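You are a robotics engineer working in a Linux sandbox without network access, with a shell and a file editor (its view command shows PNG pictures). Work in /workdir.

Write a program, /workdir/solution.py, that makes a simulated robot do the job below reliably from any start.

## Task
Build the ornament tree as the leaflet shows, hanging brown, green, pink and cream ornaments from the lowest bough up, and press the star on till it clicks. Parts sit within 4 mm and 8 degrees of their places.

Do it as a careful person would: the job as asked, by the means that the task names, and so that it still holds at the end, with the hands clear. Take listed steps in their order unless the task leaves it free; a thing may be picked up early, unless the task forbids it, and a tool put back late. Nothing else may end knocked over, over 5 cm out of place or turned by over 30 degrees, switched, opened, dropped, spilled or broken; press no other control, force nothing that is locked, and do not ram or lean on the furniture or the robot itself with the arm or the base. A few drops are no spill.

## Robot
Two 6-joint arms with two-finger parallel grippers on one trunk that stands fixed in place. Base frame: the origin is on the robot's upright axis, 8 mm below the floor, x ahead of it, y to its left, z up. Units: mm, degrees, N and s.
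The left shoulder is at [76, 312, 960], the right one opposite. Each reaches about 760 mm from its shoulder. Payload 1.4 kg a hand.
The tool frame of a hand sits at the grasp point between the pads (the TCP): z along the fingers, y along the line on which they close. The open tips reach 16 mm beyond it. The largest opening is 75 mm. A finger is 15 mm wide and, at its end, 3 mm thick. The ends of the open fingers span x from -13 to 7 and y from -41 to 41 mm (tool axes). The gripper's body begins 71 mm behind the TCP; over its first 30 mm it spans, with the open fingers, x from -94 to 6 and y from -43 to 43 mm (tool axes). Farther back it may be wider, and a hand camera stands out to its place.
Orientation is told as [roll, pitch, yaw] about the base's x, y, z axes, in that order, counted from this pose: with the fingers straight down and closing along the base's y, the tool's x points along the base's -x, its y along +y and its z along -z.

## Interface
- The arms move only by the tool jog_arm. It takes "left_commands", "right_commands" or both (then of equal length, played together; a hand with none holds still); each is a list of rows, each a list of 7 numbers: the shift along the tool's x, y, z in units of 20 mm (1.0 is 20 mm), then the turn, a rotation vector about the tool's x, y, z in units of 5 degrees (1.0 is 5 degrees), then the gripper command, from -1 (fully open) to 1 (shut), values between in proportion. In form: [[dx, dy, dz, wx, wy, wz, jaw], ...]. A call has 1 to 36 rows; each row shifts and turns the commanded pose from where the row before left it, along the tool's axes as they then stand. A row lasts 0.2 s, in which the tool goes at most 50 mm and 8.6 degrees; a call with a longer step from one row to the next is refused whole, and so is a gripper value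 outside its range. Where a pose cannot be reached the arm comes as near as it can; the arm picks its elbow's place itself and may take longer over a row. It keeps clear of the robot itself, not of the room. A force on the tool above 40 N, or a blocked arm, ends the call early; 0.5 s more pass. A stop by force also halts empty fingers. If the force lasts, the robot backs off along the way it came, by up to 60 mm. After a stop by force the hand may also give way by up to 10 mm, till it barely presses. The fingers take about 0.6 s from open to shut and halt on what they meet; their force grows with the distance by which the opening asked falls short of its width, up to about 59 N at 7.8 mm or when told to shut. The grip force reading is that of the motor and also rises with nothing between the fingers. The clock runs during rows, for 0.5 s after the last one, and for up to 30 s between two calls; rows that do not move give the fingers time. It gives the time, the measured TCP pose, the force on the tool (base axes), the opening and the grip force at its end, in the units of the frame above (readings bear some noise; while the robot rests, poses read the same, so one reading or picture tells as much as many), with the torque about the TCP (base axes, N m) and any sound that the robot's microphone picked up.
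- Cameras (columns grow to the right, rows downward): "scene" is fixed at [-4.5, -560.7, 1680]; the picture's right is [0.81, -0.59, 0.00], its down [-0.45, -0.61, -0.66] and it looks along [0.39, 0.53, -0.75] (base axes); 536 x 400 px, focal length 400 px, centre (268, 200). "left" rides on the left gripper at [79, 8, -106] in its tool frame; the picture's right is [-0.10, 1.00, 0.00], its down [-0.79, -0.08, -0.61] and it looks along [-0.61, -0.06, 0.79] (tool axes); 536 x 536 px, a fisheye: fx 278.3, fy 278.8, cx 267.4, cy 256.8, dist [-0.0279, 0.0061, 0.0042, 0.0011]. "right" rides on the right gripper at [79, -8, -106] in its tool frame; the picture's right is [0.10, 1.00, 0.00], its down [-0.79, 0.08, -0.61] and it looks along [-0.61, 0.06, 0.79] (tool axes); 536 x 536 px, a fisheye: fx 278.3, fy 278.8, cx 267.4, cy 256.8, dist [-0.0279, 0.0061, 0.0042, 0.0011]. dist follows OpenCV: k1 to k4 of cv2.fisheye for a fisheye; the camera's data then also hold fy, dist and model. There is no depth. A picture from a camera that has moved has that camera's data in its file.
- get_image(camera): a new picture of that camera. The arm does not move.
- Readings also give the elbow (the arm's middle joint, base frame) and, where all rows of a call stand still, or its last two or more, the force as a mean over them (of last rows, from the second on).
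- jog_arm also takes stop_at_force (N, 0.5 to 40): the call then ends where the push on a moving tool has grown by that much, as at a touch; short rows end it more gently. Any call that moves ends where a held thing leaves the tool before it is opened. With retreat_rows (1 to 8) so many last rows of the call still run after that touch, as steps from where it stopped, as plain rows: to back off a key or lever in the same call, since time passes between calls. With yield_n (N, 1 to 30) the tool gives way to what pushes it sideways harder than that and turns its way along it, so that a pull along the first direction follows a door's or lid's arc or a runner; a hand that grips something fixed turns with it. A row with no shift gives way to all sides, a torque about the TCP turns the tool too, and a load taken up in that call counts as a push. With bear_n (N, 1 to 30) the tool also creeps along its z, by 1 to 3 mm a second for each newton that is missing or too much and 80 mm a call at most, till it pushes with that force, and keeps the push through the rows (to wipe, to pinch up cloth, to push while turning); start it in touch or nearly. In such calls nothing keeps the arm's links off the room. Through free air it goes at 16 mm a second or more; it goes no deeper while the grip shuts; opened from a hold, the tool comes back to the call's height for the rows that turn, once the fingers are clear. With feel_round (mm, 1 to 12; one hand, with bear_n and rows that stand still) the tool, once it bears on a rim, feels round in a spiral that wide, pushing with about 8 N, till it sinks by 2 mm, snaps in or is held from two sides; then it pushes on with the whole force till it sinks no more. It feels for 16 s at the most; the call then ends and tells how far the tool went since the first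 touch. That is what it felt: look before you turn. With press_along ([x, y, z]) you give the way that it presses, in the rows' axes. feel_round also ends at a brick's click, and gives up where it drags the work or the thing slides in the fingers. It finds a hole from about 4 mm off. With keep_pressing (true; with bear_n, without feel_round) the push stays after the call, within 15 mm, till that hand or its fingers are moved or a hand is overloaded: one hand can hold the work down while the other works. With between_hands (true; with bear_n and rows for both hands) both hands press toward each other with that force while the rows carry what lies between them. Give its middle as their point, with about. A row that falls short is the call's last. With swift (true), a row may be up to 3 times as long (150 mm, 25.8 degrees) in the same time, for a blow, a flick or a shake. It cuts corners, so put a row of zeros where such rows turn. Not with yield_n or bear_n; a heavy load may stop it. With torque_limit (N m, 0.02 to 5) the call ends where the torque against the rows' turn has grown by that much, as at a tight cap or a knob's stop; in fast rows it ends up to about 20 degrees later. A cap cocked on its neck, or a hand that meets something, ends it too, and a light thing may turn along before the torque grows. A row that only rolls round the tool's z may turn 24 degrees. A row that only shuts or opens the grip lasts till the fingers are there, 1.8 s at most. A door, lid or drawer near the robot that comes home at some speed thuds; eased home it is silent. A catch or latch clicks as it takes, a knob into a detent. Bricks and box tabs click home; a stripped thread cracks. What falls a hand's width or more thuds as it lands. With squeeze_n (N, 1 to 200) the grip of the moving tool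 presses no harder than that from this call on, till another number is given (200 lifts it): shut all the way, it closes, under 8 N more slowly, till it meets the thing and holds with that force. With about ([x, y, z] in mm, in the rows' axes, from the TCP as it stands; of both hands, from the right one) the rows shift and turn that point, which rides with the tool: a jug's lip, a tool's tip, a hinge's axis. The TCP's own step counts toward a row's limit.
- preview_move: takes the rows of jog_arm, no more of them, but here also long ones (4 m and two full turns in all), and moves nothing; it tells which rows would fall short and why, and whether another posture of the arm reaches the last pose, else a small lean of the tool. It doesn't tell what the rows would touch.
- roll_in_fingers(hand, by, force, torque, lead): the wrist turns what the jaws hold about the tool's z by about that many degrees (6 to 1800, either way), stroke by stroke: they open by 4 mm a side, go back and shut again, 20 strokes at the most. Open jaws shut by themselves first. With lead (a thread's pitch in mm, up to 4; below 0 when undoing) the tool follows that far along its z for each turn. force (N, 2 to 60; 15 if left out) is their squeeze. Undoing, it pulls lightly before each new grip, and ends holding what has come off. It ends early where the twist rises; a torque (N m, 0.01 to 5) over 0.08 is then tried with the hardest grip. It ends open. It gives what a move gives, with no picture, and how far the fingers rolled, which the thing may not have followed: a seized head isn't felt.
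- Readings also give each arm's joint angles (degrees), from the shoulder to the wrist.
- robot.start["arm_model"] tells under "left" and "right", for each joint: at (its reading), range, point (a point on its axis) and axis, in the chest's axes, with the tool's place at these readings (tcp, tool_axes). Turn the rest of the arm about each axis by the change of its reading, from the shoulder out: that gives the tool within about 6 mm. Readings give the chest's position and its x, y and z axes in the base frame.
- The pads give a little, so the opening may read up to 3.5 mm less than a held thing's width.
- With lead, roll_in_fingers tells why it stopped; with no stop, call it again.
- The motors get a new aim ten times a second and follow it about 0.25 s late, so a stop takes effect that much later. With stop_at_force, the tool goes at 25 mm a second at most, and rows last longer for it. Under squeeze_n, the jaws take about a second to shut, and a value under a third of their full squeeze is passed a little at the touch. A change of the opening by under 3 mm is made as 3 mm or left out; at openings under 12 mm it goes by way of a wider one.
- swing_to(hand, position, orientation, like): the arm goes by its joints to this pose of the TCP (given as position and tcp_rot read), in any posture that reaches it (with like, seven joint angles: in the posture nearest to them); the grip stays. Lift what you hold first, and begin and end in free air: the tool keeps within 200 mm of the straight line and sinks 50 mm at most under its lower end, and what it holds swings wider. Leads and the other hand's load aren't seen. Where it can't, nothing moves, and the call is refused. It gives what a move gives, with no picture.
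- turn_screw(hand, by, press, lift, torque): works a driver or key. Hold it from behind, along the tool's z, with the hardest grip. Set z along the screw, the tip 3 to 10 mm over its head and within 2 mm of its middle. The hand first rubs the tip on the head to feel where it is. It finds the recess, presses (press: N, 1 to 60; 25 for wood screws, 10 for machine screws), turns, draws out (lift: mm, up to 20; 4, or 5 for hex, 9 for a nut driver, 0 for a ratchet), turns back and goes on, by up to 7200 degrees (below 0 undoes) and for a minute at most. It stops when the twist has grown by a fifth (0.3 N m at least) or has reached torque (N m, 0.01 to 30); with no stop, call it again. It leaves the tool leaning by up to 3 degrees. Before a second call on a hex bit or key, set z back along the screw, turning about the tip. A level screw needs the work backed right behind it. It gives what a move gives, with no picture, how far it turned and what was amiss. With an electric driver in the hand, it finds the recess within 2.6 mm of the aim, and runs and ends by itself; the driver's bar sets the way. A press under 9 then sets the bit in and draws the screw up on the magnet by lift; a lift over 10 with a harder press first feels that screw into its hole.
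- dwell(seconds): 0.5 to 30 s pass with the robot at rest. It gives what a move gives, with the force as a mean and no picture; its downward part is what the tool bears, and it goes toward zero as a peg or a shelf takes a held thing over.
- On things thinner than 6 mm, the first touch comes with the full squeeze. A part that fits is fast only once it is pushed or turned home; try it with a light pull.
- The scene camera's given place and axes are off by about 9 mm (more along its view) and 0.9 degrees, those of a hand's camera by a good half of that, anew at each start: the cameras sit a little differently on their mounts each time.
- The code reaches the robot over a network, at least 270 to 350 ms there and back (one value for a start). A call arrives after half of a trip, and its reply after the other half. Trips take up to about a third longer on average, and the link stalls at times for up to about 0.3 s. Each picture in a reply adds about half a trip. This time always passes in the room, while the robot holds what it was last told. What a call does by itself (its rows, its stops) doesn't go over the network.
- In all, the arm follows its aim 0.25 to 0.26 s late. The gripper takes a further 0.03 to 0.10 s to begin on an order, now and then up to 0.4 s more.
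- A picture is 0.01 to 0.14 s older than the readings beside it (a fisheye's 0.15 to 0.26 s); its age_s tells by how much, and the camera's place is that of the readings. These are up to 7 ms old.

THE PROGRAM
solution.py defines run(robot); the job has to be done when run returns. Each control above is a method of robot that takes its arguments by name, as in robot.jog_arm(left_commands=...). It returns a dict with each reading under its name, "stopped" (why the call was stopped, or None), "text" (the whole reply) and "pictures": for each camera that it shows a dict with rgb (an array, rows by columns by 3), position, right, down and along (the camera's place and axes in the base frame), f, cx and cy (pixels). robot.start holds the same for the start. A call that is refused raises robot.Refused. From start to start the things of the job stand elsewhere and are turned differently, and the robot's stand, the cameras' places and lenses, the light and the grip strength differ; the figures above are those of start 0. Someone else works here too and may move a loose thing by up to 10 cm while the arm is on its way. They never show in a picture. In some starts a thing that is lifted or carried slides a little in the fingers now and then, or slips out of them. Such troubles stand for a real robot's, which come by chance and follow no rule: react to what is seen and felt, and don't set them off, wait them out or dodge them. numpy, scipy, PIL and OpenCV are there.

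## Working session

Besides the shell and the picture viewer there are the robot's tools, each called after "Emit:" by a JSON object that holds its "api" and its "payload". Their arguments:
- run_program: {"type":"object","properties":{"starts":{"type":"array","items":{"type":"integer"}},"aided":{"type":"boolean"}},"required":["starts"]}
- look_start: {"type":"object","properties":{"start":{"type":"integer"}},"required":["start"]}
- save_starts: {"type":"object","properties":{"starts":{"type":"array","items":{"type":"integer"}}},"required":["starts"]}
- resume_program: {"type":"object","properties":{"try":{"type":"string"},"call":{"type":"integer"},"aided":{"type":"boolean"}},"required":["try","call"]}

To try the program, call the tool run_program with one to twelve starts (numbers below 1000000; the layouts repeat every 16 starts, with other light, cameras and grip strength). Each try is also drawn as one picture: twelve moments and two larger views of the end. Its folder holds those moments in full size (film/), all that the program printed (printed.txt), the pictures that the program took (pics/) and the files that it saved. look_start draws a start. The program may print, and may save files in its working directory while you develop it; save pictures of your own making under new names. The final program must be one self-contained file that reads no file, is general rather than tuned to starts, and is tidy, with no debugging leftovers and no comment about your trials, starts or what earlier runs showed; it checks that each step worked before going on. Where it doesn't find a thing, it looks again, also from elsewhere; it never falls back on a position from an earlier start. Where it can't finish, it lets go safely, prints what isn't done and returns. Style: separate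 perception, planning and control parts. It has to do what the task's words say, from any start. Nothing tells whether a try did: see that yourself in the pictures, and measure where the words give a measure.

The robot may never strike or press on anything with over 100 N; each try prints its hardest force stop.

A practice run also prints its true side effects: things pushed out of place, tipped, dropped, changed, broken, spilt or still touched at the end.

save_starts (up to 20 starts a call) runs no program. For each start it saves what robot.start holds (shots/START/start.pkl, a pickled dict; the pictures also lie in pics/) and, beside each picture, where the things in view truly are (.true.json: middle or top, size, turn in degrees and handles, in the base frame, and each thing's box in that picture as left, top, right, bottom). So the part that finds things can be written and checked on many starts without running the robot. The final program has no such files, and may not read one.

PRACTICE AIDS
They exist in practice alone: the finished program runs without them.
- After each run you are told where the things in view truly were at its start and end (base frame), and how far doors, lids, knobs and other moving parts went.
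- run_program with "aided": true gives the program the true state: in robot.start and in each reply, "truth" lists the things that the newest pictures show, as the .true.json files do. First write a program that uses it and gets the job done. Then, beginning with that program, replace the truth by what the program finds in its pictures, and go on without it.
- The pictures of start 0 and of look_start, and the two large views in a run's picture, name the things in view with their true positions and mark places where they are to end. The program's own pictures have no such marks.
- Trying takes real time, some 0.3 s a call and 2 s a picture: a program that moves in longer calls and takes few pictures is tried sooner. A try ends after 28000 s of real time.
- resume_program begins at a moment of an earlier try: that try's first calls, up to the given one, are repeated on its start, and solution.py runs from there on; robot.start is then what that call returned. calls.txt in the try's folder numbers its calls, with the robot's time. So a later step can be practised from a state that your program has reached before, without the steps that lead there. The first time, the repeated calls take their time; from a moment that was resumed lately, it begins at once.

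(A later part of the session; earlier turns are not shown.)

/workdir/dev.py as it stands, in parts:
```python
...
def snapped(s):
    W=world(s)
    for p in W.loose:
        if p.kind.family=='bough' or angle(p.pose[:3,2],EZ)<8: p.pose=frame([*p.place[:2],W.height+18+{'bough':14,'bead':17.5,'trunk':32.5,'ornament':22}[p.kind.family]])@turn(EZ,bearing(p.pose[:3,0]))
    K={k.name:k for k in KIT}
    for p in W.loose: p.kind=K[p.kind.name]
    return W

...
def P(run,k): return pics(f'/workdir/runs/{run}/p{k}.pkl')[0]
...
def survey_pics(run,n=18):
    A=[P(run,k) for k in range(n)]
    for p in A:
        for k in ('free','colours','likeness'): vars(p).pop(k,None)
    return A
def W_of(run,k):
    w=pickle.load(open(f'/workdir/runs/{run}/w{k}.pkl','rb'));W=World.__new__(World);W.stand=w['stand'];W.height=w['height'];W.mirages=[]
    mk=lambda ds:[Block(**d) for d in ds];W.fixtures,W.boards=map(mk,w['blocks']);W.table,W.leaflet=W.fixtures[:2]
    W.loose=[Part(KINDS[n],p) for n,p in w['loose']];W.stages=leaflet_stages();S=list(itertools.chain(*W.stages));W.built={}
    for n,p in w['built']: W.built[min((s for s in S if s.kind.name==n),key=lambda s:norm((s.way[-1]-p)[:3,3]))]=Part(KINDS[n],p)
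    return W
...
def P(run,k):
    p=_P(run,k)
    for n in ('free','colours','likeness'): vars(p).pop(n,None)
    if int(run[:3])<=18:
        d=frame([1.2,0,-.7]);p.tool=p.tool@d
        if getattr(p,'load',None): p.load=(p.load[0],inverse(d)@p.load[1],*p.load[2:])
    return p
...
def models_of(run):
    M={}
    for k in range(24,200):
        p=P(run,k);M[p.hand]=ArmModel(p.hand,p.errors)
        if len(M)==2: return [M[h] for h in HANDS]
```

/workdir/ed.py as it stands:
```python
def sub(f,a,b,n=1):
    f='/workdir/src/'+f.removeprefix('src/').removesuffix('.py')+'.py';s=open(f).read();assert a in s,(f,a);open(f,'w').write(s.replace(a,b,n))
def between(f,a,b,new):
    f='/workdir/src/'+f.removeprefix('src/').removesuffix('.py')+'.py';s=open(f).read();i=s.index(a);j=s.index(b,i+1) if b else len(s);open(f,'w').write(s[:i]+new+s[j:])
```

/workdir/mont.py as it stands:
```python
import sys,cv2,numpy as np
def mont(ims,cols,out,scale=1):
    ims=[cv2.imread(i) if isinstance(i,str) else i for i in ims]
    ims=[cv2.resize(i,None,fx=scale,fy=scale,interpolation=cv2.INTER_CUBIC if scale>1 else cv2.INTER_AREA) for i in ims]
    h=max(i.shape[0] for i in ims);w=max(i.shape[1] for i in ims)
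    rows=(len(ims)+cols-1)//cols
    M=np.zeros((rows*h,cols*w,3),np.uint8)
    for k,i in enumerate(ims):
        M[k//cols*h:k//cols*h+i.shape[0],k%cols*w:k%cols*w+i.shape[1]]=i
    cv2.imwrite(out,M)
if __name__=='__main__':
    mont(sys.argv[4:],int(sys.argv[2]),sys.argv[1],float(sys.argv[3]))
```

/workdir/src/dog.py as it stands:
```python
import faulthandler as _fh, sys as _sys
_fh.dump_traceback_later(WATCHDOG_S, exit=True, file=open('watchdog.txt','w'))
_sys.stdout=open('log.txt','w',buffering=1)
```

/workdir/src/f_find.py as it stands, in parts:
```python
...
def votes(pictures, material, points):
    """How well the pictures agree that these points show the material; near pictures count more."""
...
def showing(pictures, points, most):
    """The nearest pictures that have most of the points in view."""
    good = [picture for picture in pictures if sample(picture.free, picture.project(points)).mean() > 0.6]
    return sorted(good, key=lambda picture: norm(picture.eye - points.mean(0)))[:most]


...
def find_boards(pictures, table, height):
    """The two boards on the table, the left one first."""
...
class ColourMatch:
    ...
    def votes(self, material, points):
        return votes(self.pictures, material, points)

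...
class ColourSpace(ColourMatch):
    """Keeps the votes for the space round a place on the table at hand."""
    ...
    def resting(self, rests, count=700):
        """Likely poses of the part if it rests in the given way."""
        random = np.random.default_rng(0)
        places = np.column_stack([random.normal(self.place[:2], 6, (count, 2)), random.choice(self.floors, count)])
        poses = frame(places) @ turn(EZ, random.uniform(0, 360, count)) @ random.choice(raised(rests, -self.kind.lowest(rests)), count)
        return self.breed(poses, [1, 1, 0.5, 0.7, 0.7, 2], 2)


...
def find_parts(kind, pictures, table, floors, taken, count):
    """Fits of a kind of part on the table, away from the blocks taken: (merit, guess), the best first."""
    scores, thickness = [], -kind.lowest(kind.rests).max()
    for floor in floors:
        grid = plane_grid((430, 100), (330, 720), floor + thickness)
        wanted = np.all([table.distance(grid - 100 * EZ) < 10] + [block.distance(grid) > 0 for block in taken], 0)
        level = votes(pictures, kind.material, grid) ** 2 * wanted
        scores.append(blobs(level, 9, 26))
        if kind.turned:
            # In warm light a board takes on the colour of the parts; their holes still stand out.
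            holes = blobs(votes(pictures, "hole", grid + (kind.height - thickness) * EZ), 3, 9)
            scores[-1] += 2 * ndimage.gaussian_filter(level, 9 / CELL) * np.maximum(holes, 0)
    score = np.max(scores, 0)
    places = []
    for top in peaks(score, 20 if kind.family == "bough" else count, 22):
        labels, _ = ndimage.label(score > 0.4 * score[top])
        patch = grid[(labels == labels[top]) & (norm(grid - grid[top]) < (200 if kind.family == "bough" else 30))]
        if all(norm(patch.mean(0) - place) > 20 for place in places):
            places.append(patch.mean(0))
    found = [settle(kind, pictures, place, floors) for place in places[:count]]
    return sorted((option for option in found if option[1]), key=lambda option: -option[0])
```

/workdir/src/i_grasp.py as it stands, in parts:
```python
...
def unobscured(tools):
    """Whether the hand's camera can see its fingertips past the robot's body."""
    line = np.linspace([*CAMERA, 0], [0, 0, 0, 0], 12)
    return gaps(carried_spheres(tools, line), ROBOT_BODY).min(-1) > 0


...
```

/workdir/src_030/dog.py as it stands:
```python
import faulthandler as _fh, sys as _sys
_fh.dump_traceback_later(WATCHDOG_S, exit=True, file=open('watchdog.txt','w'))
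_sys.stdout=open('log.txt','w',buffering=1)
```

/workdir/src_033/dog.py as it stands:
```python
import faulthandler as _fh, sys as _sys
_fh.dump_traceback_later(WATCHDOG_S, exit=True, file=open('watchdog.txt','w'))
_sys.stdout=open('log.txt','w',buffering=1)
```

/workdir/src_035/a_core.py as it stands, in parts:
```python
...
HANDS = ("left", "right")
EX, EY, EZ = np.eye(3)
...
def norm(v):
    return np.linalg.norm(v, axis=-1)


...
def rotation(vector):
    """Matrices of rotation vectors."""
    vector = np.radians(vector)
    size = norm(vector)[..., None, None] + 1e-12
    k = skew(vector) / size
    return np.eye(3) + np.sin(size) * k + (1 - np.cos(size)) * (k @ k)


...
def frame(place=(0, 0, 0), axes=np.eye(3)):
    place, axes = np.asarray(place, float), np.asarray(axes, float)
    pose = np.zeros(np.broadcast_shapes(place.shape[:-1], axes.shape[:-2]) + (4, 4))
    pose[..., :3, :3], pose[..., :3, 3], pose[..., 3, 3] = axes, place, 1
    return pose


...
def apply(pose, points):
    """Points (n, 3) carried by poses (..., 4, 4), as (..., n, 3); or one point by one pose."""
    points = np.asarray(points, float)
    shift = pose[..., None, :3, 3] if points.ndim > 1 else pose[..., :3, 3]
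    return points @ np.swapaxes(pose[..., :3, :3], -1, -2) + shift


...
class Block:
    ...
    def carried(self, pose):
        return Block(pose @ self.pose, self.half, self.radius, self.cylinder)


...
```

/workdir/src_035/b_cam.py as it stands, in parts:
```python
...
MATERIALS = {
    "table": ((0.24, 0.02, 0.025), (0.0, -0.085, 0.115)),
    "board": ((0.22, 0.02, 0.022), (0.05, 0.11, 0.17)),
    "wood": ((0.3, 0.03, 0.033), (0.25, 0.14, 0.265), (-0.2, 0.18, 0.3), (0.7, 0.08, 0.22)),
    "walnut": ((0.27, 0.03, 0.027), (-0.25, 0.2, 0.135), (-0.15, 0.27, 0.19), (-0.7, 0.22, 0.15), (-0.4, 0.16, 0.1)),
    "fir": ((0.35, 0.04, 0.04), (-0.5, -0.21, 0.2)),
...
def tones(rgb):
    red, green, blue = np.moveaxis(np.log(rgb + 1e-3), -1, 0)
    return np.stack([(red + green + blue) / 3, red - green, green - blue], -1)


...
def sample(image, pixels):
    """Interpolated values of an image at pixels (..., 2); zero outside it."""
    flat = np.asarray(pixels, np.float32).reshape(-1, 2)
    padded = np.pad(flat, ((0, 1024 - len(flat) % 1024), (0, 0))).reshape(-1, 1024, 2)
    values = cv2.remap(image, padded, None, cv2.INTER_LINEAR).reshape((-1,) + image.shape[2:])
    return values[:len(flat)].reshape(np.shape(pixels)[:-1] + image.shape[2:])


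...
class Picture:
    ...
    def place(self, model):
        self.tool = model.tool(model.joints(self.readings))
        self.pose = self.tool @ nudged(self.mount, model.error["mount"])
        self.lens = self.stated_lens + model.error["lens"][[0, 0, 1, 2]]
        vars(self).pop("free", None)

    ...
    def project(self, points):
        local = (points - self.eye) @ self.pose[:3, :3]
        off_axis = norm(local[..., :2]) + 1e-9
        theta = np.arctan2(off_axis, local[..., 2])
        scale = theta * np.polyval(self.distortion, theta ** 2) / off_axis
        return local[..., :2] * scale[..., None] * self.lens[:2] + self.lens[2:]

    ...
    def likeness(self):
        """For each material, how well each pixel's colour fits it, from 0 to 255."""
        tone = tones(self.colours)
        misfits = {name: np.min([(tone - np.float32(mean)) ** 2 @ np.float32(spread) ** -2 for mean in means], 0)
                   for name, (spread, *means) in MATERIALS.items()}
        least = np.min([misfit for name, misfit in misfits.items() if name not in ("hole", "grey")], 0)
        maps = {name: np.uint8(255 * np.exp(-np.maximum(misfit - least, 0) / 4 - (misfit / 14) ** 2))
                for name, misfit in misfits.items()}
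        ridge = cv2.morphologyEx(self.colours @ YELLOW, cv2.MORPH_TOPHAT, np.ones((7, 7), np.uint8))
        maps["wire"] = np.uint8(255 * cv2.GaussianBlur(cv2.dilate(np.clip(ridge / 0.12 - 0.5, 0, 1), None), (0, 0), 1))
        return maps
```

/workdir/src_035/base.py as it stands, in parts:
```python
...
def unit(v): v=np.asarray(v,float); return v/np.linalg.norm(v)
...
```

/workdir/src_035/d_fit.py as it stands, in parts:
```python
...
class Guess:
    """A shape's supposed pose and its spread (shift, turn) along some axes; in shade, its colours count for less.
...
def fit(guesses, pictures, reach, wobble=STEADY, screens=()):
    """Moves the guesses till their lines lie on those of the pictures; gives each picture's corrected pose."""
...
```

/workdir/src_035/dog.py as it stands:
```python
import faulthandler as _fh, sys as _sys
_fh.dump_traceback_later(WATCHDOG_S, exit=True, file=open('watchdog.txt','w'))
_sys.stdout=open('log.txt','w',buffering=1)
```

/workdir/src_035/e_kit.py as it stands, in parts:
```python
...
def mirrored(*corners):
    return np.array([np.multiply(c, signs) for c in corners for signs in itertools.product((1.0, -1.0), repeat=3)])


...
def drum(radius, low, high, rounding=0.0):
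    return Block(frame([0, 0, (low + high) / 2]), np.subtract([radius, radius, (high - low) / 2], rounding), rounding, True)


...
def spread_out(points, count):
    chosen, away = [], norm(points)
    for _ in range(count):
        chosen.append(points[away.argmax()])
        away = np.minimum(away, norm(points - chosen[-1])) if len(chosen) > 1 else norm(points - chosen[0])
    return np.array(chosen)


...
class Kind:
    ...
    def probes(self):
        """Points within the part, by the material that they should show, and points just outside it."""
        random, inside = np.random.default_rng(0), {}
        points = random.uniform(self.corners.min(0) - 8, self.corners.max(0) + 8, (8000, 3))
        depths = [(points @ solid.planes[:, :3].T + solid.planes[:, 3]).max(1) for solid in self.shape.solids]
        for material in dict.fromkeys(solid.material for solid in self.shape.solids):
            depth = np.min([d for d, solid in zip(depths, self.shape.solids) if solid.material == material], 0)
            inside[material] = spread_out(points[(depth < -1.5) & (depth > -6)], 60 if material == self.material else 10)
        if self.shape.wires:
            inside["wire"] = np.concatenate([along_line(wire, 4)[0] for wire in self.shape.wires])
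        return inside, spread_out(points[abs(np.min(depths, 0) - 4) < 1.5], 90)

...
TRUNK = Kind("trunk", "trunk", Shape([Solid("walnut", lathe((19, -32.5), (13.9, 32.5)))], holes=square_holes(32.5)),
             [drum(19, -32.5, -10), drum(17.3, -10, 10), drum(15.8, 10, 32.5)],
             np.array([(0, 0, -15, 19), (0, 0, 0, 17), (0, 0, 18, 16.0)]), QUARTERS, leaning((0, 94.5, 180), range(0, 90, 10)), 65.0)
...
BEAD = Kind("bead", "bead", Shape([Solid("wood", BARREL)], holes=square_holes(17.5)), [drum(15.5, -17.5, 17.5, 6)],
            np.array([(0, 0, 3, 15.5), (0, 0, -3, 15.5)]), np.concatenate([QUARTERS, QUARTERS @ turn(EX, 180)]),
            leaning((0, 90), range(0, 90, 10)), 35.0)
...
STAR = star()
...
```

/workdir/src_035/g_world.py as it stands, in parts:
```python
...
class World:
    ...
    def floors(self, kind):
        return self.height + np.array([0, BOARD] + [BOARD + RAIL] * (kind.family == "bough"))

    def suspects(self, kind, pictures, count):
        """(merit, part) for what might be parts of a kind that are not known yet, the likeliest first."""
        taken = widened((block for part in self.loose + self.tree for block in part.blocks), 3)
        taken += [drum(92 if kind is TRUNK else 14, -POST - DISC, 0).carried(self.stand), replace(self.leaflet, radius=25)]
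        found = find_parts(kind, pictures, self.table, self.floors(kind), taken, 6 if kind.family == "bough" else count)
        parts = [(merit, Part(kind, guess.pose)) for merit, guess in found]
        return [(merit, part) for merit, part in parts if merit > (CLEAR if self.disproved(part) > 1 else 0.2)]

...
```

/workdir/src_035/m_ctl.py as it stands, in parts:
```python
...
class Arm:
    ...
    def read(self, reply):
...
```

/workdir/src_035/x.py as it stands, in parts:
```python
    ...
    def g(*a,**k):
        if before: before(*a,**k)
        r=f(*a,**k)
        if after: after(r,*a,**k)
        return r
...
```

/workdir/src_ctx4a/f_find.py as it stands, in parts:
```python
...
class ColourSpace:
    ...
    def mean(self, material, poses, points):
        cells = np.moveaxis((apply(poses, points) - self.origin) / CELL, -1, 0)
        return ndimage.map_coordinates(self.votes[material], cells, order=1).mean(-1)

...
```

View /workdir/v/a.png

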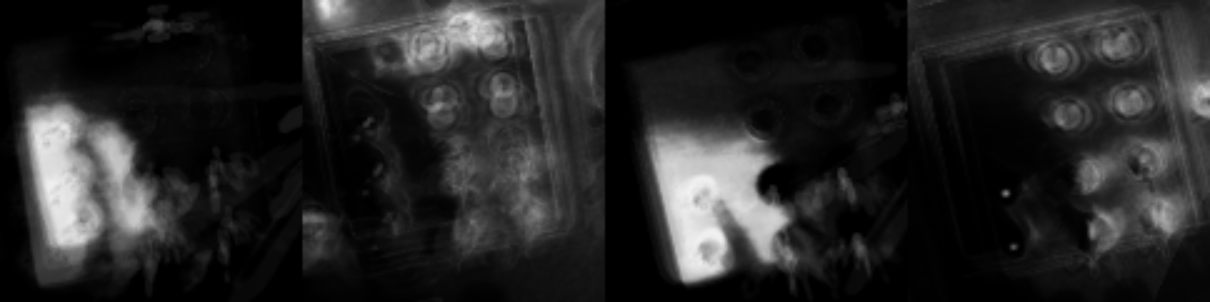

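```bash
cd /workdir && cat >> dev.py <<'EOF'
def placed(run):
    M=dict(zip(HANDS,models_of(run)));A=survey_pics(run,22)
    for p in A: p.place(M[p.hand])
    return A
EOF
cat > t73.py <<'EOF'
exec(open('dev.py').read());out={}
for d in sorted(glob.glob('runs/0[23]*/w2.pkl'))[int(sys.argv[1])::2]:
    run=d[5:-7]
    try: W=W_of(run,1);A=placed(run)
    except Exception as e: continue
    B=W.boards[1];g=apply(B.pose,np.array([(x,y,9.) for x in range(-125,126,8) for y in (-122,-40)]))
    beads=[p.place for p in W.loose if p.kind is BEAD]
    if run=='035_start80': beads+=[np.array([549,-134,762.]),np.array([613,-121,762.])]
    V=showing(A,g,5);tb=np.concatenate([tones(sample(p.colours,p.project(g)))[sample(p.free,p.project(g))>0] for p in V])
    tw=np.concatenate([tones(sample(p.colours,p.project(b+ (rotation(np.array([-50,-25,0,25,50.])[:,None]*EZ)@unit((p.eye-b)*[1,1,0]))*r+z*EZ))) for p in V for b in beads for r,z in((15,4),(13.4,11))])
    out[run]=(tb,tw)
pickle.dump(out,open(f'/tmp/t{sys.argv[1]}.pkl','wb'))
EOF
timeout 250 python3 t73.py 0 & timeout 250 python3 t73.py 1; wait
cat > /tmp/a.py <<'EOF'
exec(open('dev.py').read());D={**pickle.load(open('/tmp/t0.pkl','rb')),**pickle.load(open('/tmp/t1.pkl','rb'))}
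def like(tone,M,n='wood'):
    mis={name: np.min([(tone - np.float32(mean)) ** 2 @ np.float32(spread) ** -2 for mean in means], 0) for name, (spread, *means) in M.items()}
    least=np.min([m for name,m in mis.items() if name not in ("hole","grey")],0);return np.exp(-np.maximum(mis[n]-least,0)/4-(mis[n]/14)**2)
M2={**MATERIALS,'board':MATERIALS['board']+((0.28,0.155,0.205),)}
for r,(tb,tw) in sorted(D.items(),key=lambda x:-like(x[1][0],MATERIALS).mean()):
    print(r,np.median(tb,0),np.median(tw,0),np.array([like(tb,MATERIALS).mean(),like(tw,MATERIALS).mean(),like(tb,M2).mean(),like(tw,M2).mean()]))
EOF
python3 /tmp/a.py | awk 'NR<=12 || NR%4==0'
```

```text
035_start80 [0.24 0.15 0.19] [0.67 0.14 0.25] [0.62 0.94 0.37 0.93]
032_start71 [0.04 0.14 0.19] [0.11 0.16 0.26] [0.47 0.84 0.32 0.84]
032_start70 [0.08 0.14 0.19] [0.04 0.18 0.27] [0.45 0.95 0.34 0.95]
028_start57 [0.04 0.14 0.18] [0.22 0.15 0.24] [0.39 0.94 0.26 0.93]
032_start75 [0.03 0.14 0.18] [0.18 0.16 0.26] [0.33 0.97 0.21 0.95]
034_start9 [0.04 0.14 0.17] [0.08 0.16 0.26] [0.3  0.97 0.14 0.96]
035_start87 [0.2  0.11 0.18] [0.02 0.17 0.27] [0.29 0.88 0.29 0.88]
028_start48 [0.2  0.12 0.18] [0.08 0.16 0.26] [0.28 0.99 0.28 0.98]
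032_start64 [0.2  0.11 0.17] [0.07 0.16 0.27] [0.28 0.94 0.28 0.94]
034_start5 [0.17 0.11 0.18] [0.29 0.13 0.25] [0.27 0.93 0.27 0.93]
028_start49 [0.13 0.13 0.18] [0.21 0.16 0.26] [0.27 0.99 0.2  0.98]
028_start58 [0.13 0.13 0.18] [0.21 0.15 0.27] [0.27 0.99 0.22 0.99]
035_start86 [0.14 0.13 0.16] [0.21 0.14 0.22] [0.24 0.65 0.2  0.62]
034_start2 [0.01 0.13 0.17] [0.12 0.15 0.25] [0.23 0.97 0.19 0.95]
032_start74 [0.17 0.12 0.18] [0.12 0.16 0.26] [0.21 0.99 0.21 0.99]
032_start124 [0.09 0.13 0.17] [0.19 0.17 0.26] [0.19 0.99 0.16 0.99]
032_start69 [0.13 0.11 0.17] [0.13 0.13 0.26] [0.17 0.92 0.17 0.92]
034_start0 [0.07 0.12 0.18] [0.21 0.16 0.26] [0.15 0.99 0.15 0.99]
030_start59 [0.1  0.12 0.17] [0.22 0.15 0.25] [0.14 0.99 0.14 0.98]
035_start84 [0.07 0.12 0.17] [0.12 0.16 0.25] [0.11 0.98 0.11 0.97]
```

```bash
cd /workdir && cat > /tmp/e.py <<'EOF'
from ed import *
sub('b_cam','''(0.05, 0.11, 0.17)),''','''(0.05, 0.11, 0.17), (0.25, 0.155, 0.205)),''')
sub('i_grasp','''[0, 0, 0, 0], 12)''','''[0, 0, 0, 10], 12)''')
EOF
PYTHONPATH=. python3 /tmp/e.py
cat > t71.py <<'EOF'
exec(open('dev.py').read())
run='035_start80';W=W_of(run,1);n=len(glob.glob(f'runs/{run}/p[0-9]*.pkl'))
if sys.argv[1]=='h': BEAD.probes[0]['hole']=np.concatenate(BEAD.shape.holes)*[.5,.5,1]
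for k0 in (0,n-22,n-44,n-66):
    A=[P(run,k) for k in range(k0,k0+22)] if k0 else placed(run)
    print(sys.argv[1],k0,[(round(float(m),2),g.pose[:3,3].round().tolist()) for m,g in find_parts(BEAD,A,W.table,W.floors(BEAD),[drum(14,-250,0).carried(W.stand)],4)],flush=True)
EOF
timeout 200 python3 t71.py n > /tmp/o1 & timeout 200 python3 t71.py h; wait; cat /tmp/o1
```

```text
h 0 [(0.84, [487.0, -143.0, 766.0]), (0.76, [551.0, -128.0, 765.0]), (0.6, [615.0, -113.0, 765.0]), (0.38, [515.0, 441.0, 741.0])]
h 1059 [(0.8, [550.0, -123.0, 766.0]), (0.69, [614.0, -113.0, 766.0]), (0.28, [473.0, 681.0, 734.0]), (0.06, [516.0, 466.0, 733.0])]
h 1037 [(0.77, [548.0, -123.0, 767.0]), (0.43, [654.0, -138.0, 737.0]), (0.26, [511.0, 437.0, 738.0]), (0.08, [622.0, -115.0, 732.0])]
h 1015 [(0.72, [550.0, -123.0, 765.0]), (0.45, [656.0, -137.0, 736.0]), (0.09, [508.0, 481.0, 735.0]), (0.08, [602.0, -105.0, 769.0])]
n 0 [(0.83, [487.0, -143.0, 766.0]), (0.55, [615.0, -113.0, 765.0]), (0.39, [514.0, 441.0, 741.0]), (0.1, [568.0, -129.0, 734.0])]
n 1059 [(0.79, [550.0, -123.0, 765.0]), (0.65, [614.0, -113.0, 766.0]), (0.28, [474.0, 682.0, 733.0]), (0.18, [512.0, 468.0, 737.0])]
n 1037 [(0.43, [654.0, -138.0, 737.0]), (0.39, [543.0, -122.0, 767.0]), (0.26, [511.0, 437.0, 738.0]), (0.09, [602.0, -109.0, 767.0])]
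n 1015 [(0.65, [549.0, -123.0, 765.0]), (0.45, [656.0, -137.0, 736.0]), (0.14, [601.0, -115.0, 765.0]), (0.08, [511.0, 476.0, 735.0])]
```

```bash
cd /workdir && cat > /tmp/e.py <<'EOF'
from ed import *
sub('e_kit','''        return inside, spread_out(''','''        if self.turned:
            inside["hole"] = np.concatenate(self.shape.holes) * [0.5, 0.5, 1]
        return inside, spread_out(''')
sub('f_find','scores[-1] += 2 *','scores[-1] += 4 *')
EOF
PYTHONPATH=. python3 /tmp/e.py
cat > t74.py <<'EOF'
# regression of bead/trunk/board/stand finding on logged surveys
exec(open('dev.py').read())
for d in sorted(glob.glob('runs/03[0245]*/w2.pkl'),reverse=True)[int(sys.argv[1])::2]:
    run=d[5:-7];W=W_of(run,1);A=placed(run);old=W.loose;W.built={};W.loose=[p for p in old if p.kind is STAR]
    B=find_boards(A,W.table,W.height);o=[round(norm((b.pose-c.pose)[:3,3]),1) for b,c in zip(B,W.boards)]
    s=W.suspects(BEAD,A,4);b=[(round(m,2),round(min([norm(p.place-q.place) for q in old if q.kind is BEAD]))) for m,p in s]
    W.loose=[p for p in old if p.kind.family!='ornament']
    t=[(round(m,2),*p.place.round().astype(int).tolist()) for m,p in W.suspects(TRUNK,A,2)]
    print(run,str((o,b,t)).replace('np.float64',''),flush=True)
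EOF
(timeout 60 python3 t71.py n; timeout 330 python3 t74.py 0) > /tmp/o1 & timeout 380 python3 t74.py 1; wait; cat /tmp/o1
```

```text
035_start87 ([(0.3), (0.5)], [((0.9), 1), ((0.89), 0), ((0.88), 1)], [((0.93), 333, -222, 789), ((0.27), 256, -124, 746)])
035_start85 ([(0.3), (0.2)], [((0.82), 1), ((0.78), 1), ((0.77), 1)], [((0.71), 218, -298, 751)])
035_start81 ([(0.2), (0.3)], [((0.94), 0), ((0.9), 0), ((0.9), 0)], [((0.88), 488, -493, 751), ((0.21), 162, -501, 739)])
035_start79 ([(0.3), (0.4)], [((0.92), 1), ((0.91), 0), ((0.9), 1)], [((0.52), 219, -332, 753), ((0.28), 167, -368, 768)])
034_start7 ([(0.6), (0.1)], [((0.87), 1), ((0.85), 0), ((0.22), 623)], [((0.91), 334, -224, 798)])
034_start2 ([(0.4), (0.2)], [((0.91), 1), ((0.91), 1), ((0.89), 1)], [((0.8), 307, -92, 783)])
034_start0 ([(0.1), (0.3)], [((0.94), 0), ((0.91), 1), ((0.9), 0)], [((0.79), 400, -115, 801), ((0.35), 278, -106, 758)])
032_start83 ([(0.2), (0.2)], [((0.92), 0), ((0.91), 0), ((0.89), 0)], [((0.79), 221, -441, 764), ((0.28), 162, -412, 757)])
032_start74 ([(0.6), (0.1)], [((0.91), 1), ((0.9), 2), ((0.89), 1)], [((0.88), 339, -176, 784)])
032_start71 ([(0.0), (0.1)], [((0.85), 0), ((0.83), 0), ((0.78), 0)], [((0.78), 332, -226, 797), ((0.3), 246, -103, 784)])
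032_start69 ([(0.2), (0.4)], [((0.87), 1), ((0.86), 1), ((0.85), 1)], [((0.5), 218, -293, 759)])
032_start64 ([(0.3), (0.3)], [((0.85), 1), ((0.82), 2), ((0.76), 2)], [((0.83), 402, -115, 798), ((0.36), 283, -102, 773)])
030_start82 ([(1.1), (0.4)], [((0.93), 0), ((0.91), 1), ((0.86), 0)], [((0.91), 308, -89, 792)])
030_start77 ([(0.3), (0.3)], [((0.92), 0), ((0.92), 1), ((0.9), 1)], [((0.79), 417, 4, 787)])
030_start67 ([(0.3), (0.1)], [((0.93), 0), ((0.92), 0), ((0.9), 1)], [((0.81), 222, -439, 750), ((0.35), 288, -261, 765)])
030_start59 ([(0.3), (0.2)], [((0.92), 1), ((0.88), 0), ((0.86), 0)], [((0.89), 333, -266, 784)])
030_start53 ([(0.4), (0.4)], [((0.83), 0), ((0.8), 1), ((0.79), 1)], [((0.79), 218, -297, 754)])
n 0 [(0.84, [488.0, -143.0, 765.0]), (0.76, [551.0, -128.0, 765.0]), (0.41, [515.0, 441.0, 739.0]), (0.09, [602.0, -107.0, 766.0])]
n 1059 [(0.82, [550.0, -123.0, 765.0]), (0.68, [614.0, -113.0, 765.0]), (0.29, [473.0, 681.0, 734.0]), (0.17, [512.0, 469.0, 736.0])]
n 1037 [(0.77, [548.0, -123.0, 767.0]), (0.3, [474.0, 682.0, 733.0]), (0.23, [515.0, 442.0, 730.0]), (0.07, [599.0, -109.0, 769.0])]
n 1015 [(0.73, [550.0, -123.0, 765.0]), (0.18, [513.0, 451.0, 732.0]), (0.12, [601.0, -115.0, 764.0]), (0.08, [514.0, 478.0, 729.0])]
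035_start89 ([(0.2), (0.2)], [((0.87), 0), ((0.87), 1), ((0.86), 1)], [((0.72), 278, -349, 800), ((0.26), 170, -320, 777)])
035_start86 ([(0.4), (0.3)], [((0.87), 2), ((0.83), 65), ((0.46), 2), ((0.23), 37)], [((0.76), 333, -174, 790), ((0.25), 171, -446, 771)])
035_start84 ([(0.3), (0.0)], [((0.89), 1), ((0.89), 1), ((0.88), 1)], [((0.74), 352, -125, 796), ((0.31), 155, 274, 741)])
035_start80 ([(0.2), (0.5)], [((0.84), 1), ((0.76), 65), ((0.41), 585)], [((0.77), 402, -114, 781), ((0.32), 263, -106, 737)])
034_start9 ([(0.3), (0.1)], [((0.92), 0), ((0.91), 0), ((0.87), 0)], [((0.77), 275, -350, 796), ((0.26), 167, -303, 767)])
034_start5 ([(0.2), (0.4)], [((0.85), 0), ((0.85), 0), ((0.85), 1)], [((0.38), 220, -292, 755)])
034_start12 ([(0.1), (0.5)], [((0.86), 2), ((0.84), 1), ((0.8), 2)], [((0.88), 445, -339, 749)])
032_start88 ([(0.7), (0.5)], [((0.88), 2), ((0.86), 0), ((0.86), 1)], [((0.83), 193, -116, 786), ((0.34), 163, 225, 764)])
032_start75 ([(0.1), (0.7)], [((0.86), 2), ((0.85), 1), ((0.84), 3)], [((0.75), 332, -267, 793)])
032_start73 ([(0.2), (0.4)], [((0.94), 0), ((0.91), 1), ((0.9), 1)], [((0.75), 278, -348, 793)])
032_start70 ([(0.2), (0.3)], [((0.89), 1), ((0.88), 1), ((0.88), 1)], [((0.79), 479, -167, 801), ((0.36), 279, -131, 757)])
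032_start65 ([(0.2), (0.4)], [((0.93), 0), ((0.92), 0), ((0.89), 1)], [((0.81), 487, -497, 757), ((0.21), 161, -498, 747)])
032_start124 ([(0.1), (0.4)], [((0.85), 1), ((0.81), 2), ((0.73), 1)], [((0.88), 449, -337, 744)])
030_start78 ([(0.3), (0.4)], [((0.92), 1), ((0.9), 0), ((0.9), 1)], [((0.8), 281, -203, 795)])
030_start72 ([(0.6), (0.5)], [((0.84), 1), ((0.83), 2), ((0.78), 1)], [((0.76), 192, -116, 799), ((0.56), 163, 278, 757)])
030_start63 ([(0.3), (0.2)], [((0.93), 1), ((0.89), 1), ((0.89), 0)], [((0.67), 223, -333, 762), ((0.26), 171, -349, 772)])
030_start54 ([(0.2), (0.3)], [((0.92), 1), ((0.89), 1), ((0.88), 1)], [((0.73), 333, -175, 785), ((0.31), 160, -338, 759)])
030_start108 ([(0.1), (0.3)], [((0.9), 1), ((0.89), 2), ((0.87), 1)], [((0.9), 446, -338, 759)])
```

```bash
cd /workdir && cat > /tmp/a.py <<'EOF'
exec(open('dev.py').read())
run='035_start80';W=W_of(run,1);n=len(glob.glob(f'runs/{run}/p[0-9]*.pkl'))
_s=settle
def settle(k,p,pl,f):
    r=_s(k,p,pl,f)
    if pl[0]>580:
        V=showing(p,pl+mirrored((15,15,10)),6);S=ColourSpace(k,V,pl,f);ins,out=k.probes
        d=lambda q:np.array([S.votes(m,apply(q,x)).mean() for m,x in (('wood',out),*ins.items())]+[S(q)])
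        g=Guess(k.shape,frame([614,-113,765]),(5,5,4,8,8,12));fit([g],V[:4],5)
        print('  at',pl.round(),round(r[0],2),r[1] and (r[1].pose[:3,3].round(),d(r[1].pose)),'true',round(g.merit,2),d(g.pose),[(q[:3,3].round(),d(q)) for q in S.resting(k.rests[0])[:1]])
    return r
for k0 in (0,n-22,n-44,n-66):
    A=[P(run,k) for k in range(k0,k0+22)] if k0 else placed(run)
    find_parts(BEAD,A,W.table,W.floors(BEAD),[drum(14,-250,0).carried(W.stand)],4)
EOF
timeout 200 python3 /tmp/a.py | sed 's/array//g' | tr -s ' '
```

```text
 at [ 621. -121. 760.] 0.09 (([ 602., -107., 766.]), ([0.36, 0.68, 0.02, 0.43])) true 0.63 [0.62 0.74 0.09 0.34] [(([ 600., -109., 767.]), ([0.33, 0.68, 0.04, 0.47]))]
 at [ 618. -122. 760.] 0.68 (([ 614., -113., 765.]), ([0.58, 0.76, 0.11, 0.39])) true 0.72 [0.6 0.75 0.11 0.37] [(([ 610., -107., 766.]), ([0.44, 0.74, 0.1 , 0.47]))]
 at [ 619. -119. 760.] 0.07 (([ 599., -109., 769.]), ([0.36, 0.68, 0.04, 0.44])) true 0.69 [0.63 0.73 0.1 0.32] [(([ 611., -108., 766.]), ([0.46, 0.75, 0.06, 0.45]))]
 at [ 620. -122. 760.] 0.12 (([ 601., -115., 764.]), ([0.49, 0.73, 0. , 0.39])) true 0.6 [0.62 0.74 0.08 0.32] [(([ 599., -112., 768.]), ([0.37, 0.73, 0. , 0.47]))]
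```

```bash
cd /workdir && cat > /tmp/e.py <<'EOF'
from ed import *
sub('b_cam','''        return maps
''','''        pits = cv2.morphologyEx(tone[..., 0], cv2.MORPH_BLACKHAT, np.ones((13, 13), np.uint8))
        maps["pit"] = np.uint8(255 * cv2.GaussianBlur(cv2.dilate(np.clip(pits / 0.6 - 0.7, 0, 1), None), (0, 0), 1))
        return maps
''')
sub('e_kit','inside["hole"] =','inside["pit"] =')
sub('f_find','votes(pictures, "hole", grid','votes(pictures, "pit", grid')
sub('f_find','scores[-1] += 4 *','scores[-1] +=')
EOF
PYTHONPATH=. python3 /tmp/e.py; sed -i "s/B=find_boards.*/o=0/" t74.py
(timeout 60 python3 t71.py n; timeout 330 python3 t74.py 0) > /tmp/o1 & timeout 380 python3 t74.py 1 > /tmp/o2; wait; cat /tmp/o1 /tmp/o2 | tr -d '(),'
```

```text
n 0 [0.84 [488.0 -143.0 765.0] 0.76 [551.0 -128.0 765.0] 0.62 [615.0 -113.0 765.0] 0.4 [516.0 441.0 739.0]]
n 1059 [0.81 [550.0 -123.0 765.0] 0.72 [614.0 -113.0 765.0] 0.27 [474.0 682.0 732.0] 0.18 [513.0 467.0 736.0]]
n 1037 [0.77 [548.0 -124.0 766.0] 0.68 [613.0 -114.0 767.0] 0.29 [474.0 683.0 731.0] 0.19 [513.0 466.0 736.0]]
n 1015 [0.73 [550.0 -123.0 765.0] 0.58 [615.0 -114.0 765.0] 0.17 [514.0 462.0 735.0] 0.08 [511.0 477.0 734.0]]
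035_start89 0 [0.88 1 0.88 0 0.87 1] [0.72 278 -349 800 0.27 171 -310 773]
035_start86 0 [0.87 1 0.84 65 0.6 54 0.43 6] [0.75 333 -174 790 0.44 166 -418 765]
035_start84 0 [0.9 1 0.9 1 0.89 1] [0.77 353 -125 794]
035_start80 0 [0.84 1 0.76 65 0.62 130 0.4 585] [0.77 402 -114 782 0.31 263 -106 738]
034_start9 0 [0.92 0 0.9 0 0.87 0] [0.76 275 -350 796]
034_start5 0 [0.88 1 0.86 0 0.85 1] [0.72 220 -297 758 0.23 190 -388 787]
034_start12 0 [0.86 1 0.84 1 0.8 2] [0.88 445 -339 749 0.29 282 -116 743]
032_start88 0 [0.88 1 0.87 0 0.86 1] [0.83 193 -116 787 0.26 178 269 779]
032_start75 0 [0.86 2 0.85 1 0.84 3 0.24 303] [0.77 332 -267 793]
032_start73 0 [0.94 0 0.91 1 0.89 0] [0.75 278 -348 794]
032_start70 0 [0.88 1 0.88 1 0.88 0] [0.79 479 -167 801 0.31 255 86 785]
032_start65 0 [0.92 0 0.92 1 0.89 0] [0.82 486 -496 759]
032_start124 0 [0.84 1 0.82 1 0.72 2] [0.89 449 -337 745 0.24 287 -99 759]
030_start78 0 [0.92 0 0.91 0 0.9 1] [0.8 281 -203 795 0.29 193 -110 779]
030_start72 0 [0.84 1 0.84 2 0.77 1] [0.76 193 -116 799 0.34 173 276 777]
030_start63 0 [0.93 1 0.89 1 0.89 0] [0.71 223 -333 762]
030_start54 0 [0.92 1 0.88 1 0.88 1] [0.71 333 -175 785]
030_start108 0 [0.88 1 0.88 2 0.87 1] [0.9 445 -338 762]
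035_start87 0 [0.9 1 0.9 0 0.88 1] [0.93 333 -222 789 0.27 256 -126 744]
035_start85 0 [0.82 1 0.79 1 0.78 1] [0.71 218 -298 751]
035_start81 0 [0.94 0 0.9 0 0.9 0] [0.89 490 -494 748 0.2 159 -515 739]
035_start79 0 [0.92 1 0.9 0 0.9 1] [0.62 219 -334 756 0.34 175 -382 784]
034_start7 0 [0.87 1 0.86 1 0.23 623] [0.91 334 -225 798 0.34 249 -92 790]
034_start2 0 [0.91 1 0.91 1 0.89 1] [0.79 307 -92 783]
034_start0 0 [0.94 0 0.92 0 0.91 0] [0.79 400 -115 801]
032_start83 0 [0.91 0 0.91 0 0.89 1] [0.78 221 -441 765 0.26 149 -470 756]
032_start74 0 [0.9 1 0.9 1 0.89 1] [0.88 339 -175 785]
032_start71 0 [0.85 0 0.82 1 0.78 0] [0.79 332 -226 796 0.29 244 -104 778]
032_start69 0 [0.87 0 0.87 0 0.86 0] [0.85 219 -296 760 0.23 183 -84 782]
032_start64 0 [0.85 1 0.82 1 0.76 2] [0.83 402 -115 798 0.34 260 -97 756]
030_start82 0 [0.93 0 0.92 0 0.91 0] [0.91 308 -89 792]
030_start77 0 [0.92 0 0.92 1 0.89 1] [0.84 418 5 787]
030_start67 0 [0.94 0 0.92 0 0.9 1] [0.82 222 -439 751]
030_start59 0 [0.92 0 0.88 0 0.87 0] [0.89 333 -266 784]
030_start53 0 [0.83 0 0.82 1 0.8 1] [0.78 218 -297 754 0.27 198 104 769]
```

```bash
cd /workdir && ls && wc src/*.py && cat mk.sh && diff -r src_035 src | head -150
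```

```text
G12.pkl
__pycache__
ba0.pkl
ba0.py
ba1.pkl
ba1.py
ba1b.py
ba2.py
ba2b.py
cal
dev.py
dev030.py
dm.py
ed.py
ev.sh
fin.py
kin.py
lg.sh
mk.sh
mkcal.py
mkfind.py
mkres.py
mkworld.py
mont.py
o1
o2
par.sh
pics
runs
shots
shp.py
sl.sh
solution.py
src
src_028
src_030
src_033
src_035
src_ctx10a
src_ctx11a
src_ctx12a
src_ctx4a
src_ctx5
src_ctx6
src_ctx8a
src_ctx9a
start0
t1.py
t10.py
t11.py
t12.py
t13.py
t14.py
t15.py
t16.py
t17.py
t18.py
t19.py
t2.py
t20.py
t21.py
t22.py
t23.py
t24.py
t3.py
t4.py
t5.py
t52.py
t52o.py
t53.py
t54.py
t55.py
t56.py
t57.py
t58.py
t59.py
t6.py
t60.py
t61.py
t62.py
t63.py
t64.py
t65.py
t66.py
t67.py
t68.py
t69.py
t7.py
t70.py
t71.py
t72.py
t73.py
t74.py
t8.py
t9.py
tones.pkl
tr.sh
v
   270   1317  10252 src/a_core.py
   150    972   7992 src/b_cam.py
    57    169   3166 src/base.py
   166   1154   9824 src/c_cal.py
   211   1391  11265 src/d_fit.py
     3     11    163 src/dog.py
    16     23   1043 src/e1.py
    26     75   1403 src/e2.py
    28     74   2166 src/e3.py
    14     39    691 src/e4.py
    15     23   1046 src/e5.py
    49    149   4197 src/e6.py
    15     78   1055 src/e7.py
    21     49   1169 src/e8.py
   159   1001   7748 src/e_kit.py
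   204   1248  10479 src/f_find.py
   256   1705  13943 src/g_world.py
   228   1517  12158 src/h_plan.py
   450   3328  26002 src/i_grasp.py
   123    529   5435 src/m_ctl.py
    76    356   3358 src/n_crew.py
   175    909   8638 src/o_scout.py
   410   2042  19819 src/p_job.py
   110    338   6749 src/x.py
    21    133   1838 src/x12.py
    17     53   1334 src/y1.py
    31     98   1984 src/y4.py
    10     34    675 src/y5.py
    42    129   2676 src/y6.py
    15     36    814 src/y7.py
  3368  18980 179082 total
#!/bin/bash
# usage: mk.sh SECONDS file... ; builds a practice solution.py with a hard real-time watchdog
T=$1; shift
( sed "s/WATCHDOG_S/$T/" src/dog.py; cat "$@" ) > solution.py && python3 -m py_compile solution.py && date
diff -r src_035/b_cam.py src/b_cam.py
15c15
<     "board": ((0.22, 0.02, 0.022), (0.05, 0.11, 0.17)),
---
>     "board": ((0.22, 0.02, 0.022), (0.05, 0.11, 0.17), (0.25, 0.155, 0.205)),
145a146,147
>         pits = cv2.morphologyEx(tone[..., 0], cv2.MORPH_BLACKHAT, np.ones((13, 13), np.uint8))
>         maps["pit"] = np.uint8(255 * cv2.GaussianBlur(cv2.dilate(np.clip(pits / 0.6 - 0.7, 0, 1), None), (0, 0), 1))
diff -r src_035/e_kit.py src/e_kit.py
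102a103,104
>         if self.turned:
>             inside["pit"] = np.concatenate(self.shape.holes) * [0.5, 0.5, 1]
diff -r src_035/f_find.py src/f_find.py
28a29,32
> def blobs(level, size, surround):
>     return ndimage.gaussian_filter(level, size / CELL) - ndimage.gaussian_filter(level, surround / CELL)
> 
> 
185c189,193
<         scores.append(ndimage.gaussian_filter(level, 9 / CELL) - ndimage.gaussian_filter(level, 26 / CELL))
---
>         scores.append(blobs(level, 9, 26))
>         if kind.turned:
>             # In warm light a board takes on the colour of the parts; their holes still stand out.
>             holes = blobs(votes(pictures, "pit", grid + (kind.height - thickness) * EZ), 3, 9)
>             scores[-1] += ndimage.gaussian_filter(level, 9 / CELL) * np.maximum(holes, 0)
diff -r src_035/i_grasp.py src/i_grasp.py
130a131,136
> def unobscured(tools):
>     """Whether the hand's camera can see its fingertips past the robot's body."""
>     line = np.linspace([*CAMERA, 0], [0, 0, 0, 10], 12)
>     return gaps(carried_spheres(tools, line), ROBOT_BODY).min(-1) > 0
> 
> 
132c138
<     """How easily an arm runs through legs (tool poses by grasp, openings, blocks), for the wanted grasps."""
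---
>     """How easily an arm runs through legs (tool poses by grasp, openings, blocks), the first one by sight, for the wanted grasps."""
145,146c151,153
<     merit = -5 / np.maximum(slack, 1) - 3 / np.maximum(room + 1, 1)
<     return np.where((slack > least_slack) & (room > least_room), merit, -np.inf)
---
>     left = (slack > least_slack) & (room > least_room)
>     left[left] = unobscured(legs[0][0][left]).all(-1)
>     return np.where(left, -5 / np.maximum(slack, 1) - 3 / np.maximum(room + 1, 1), -np.inf)
```

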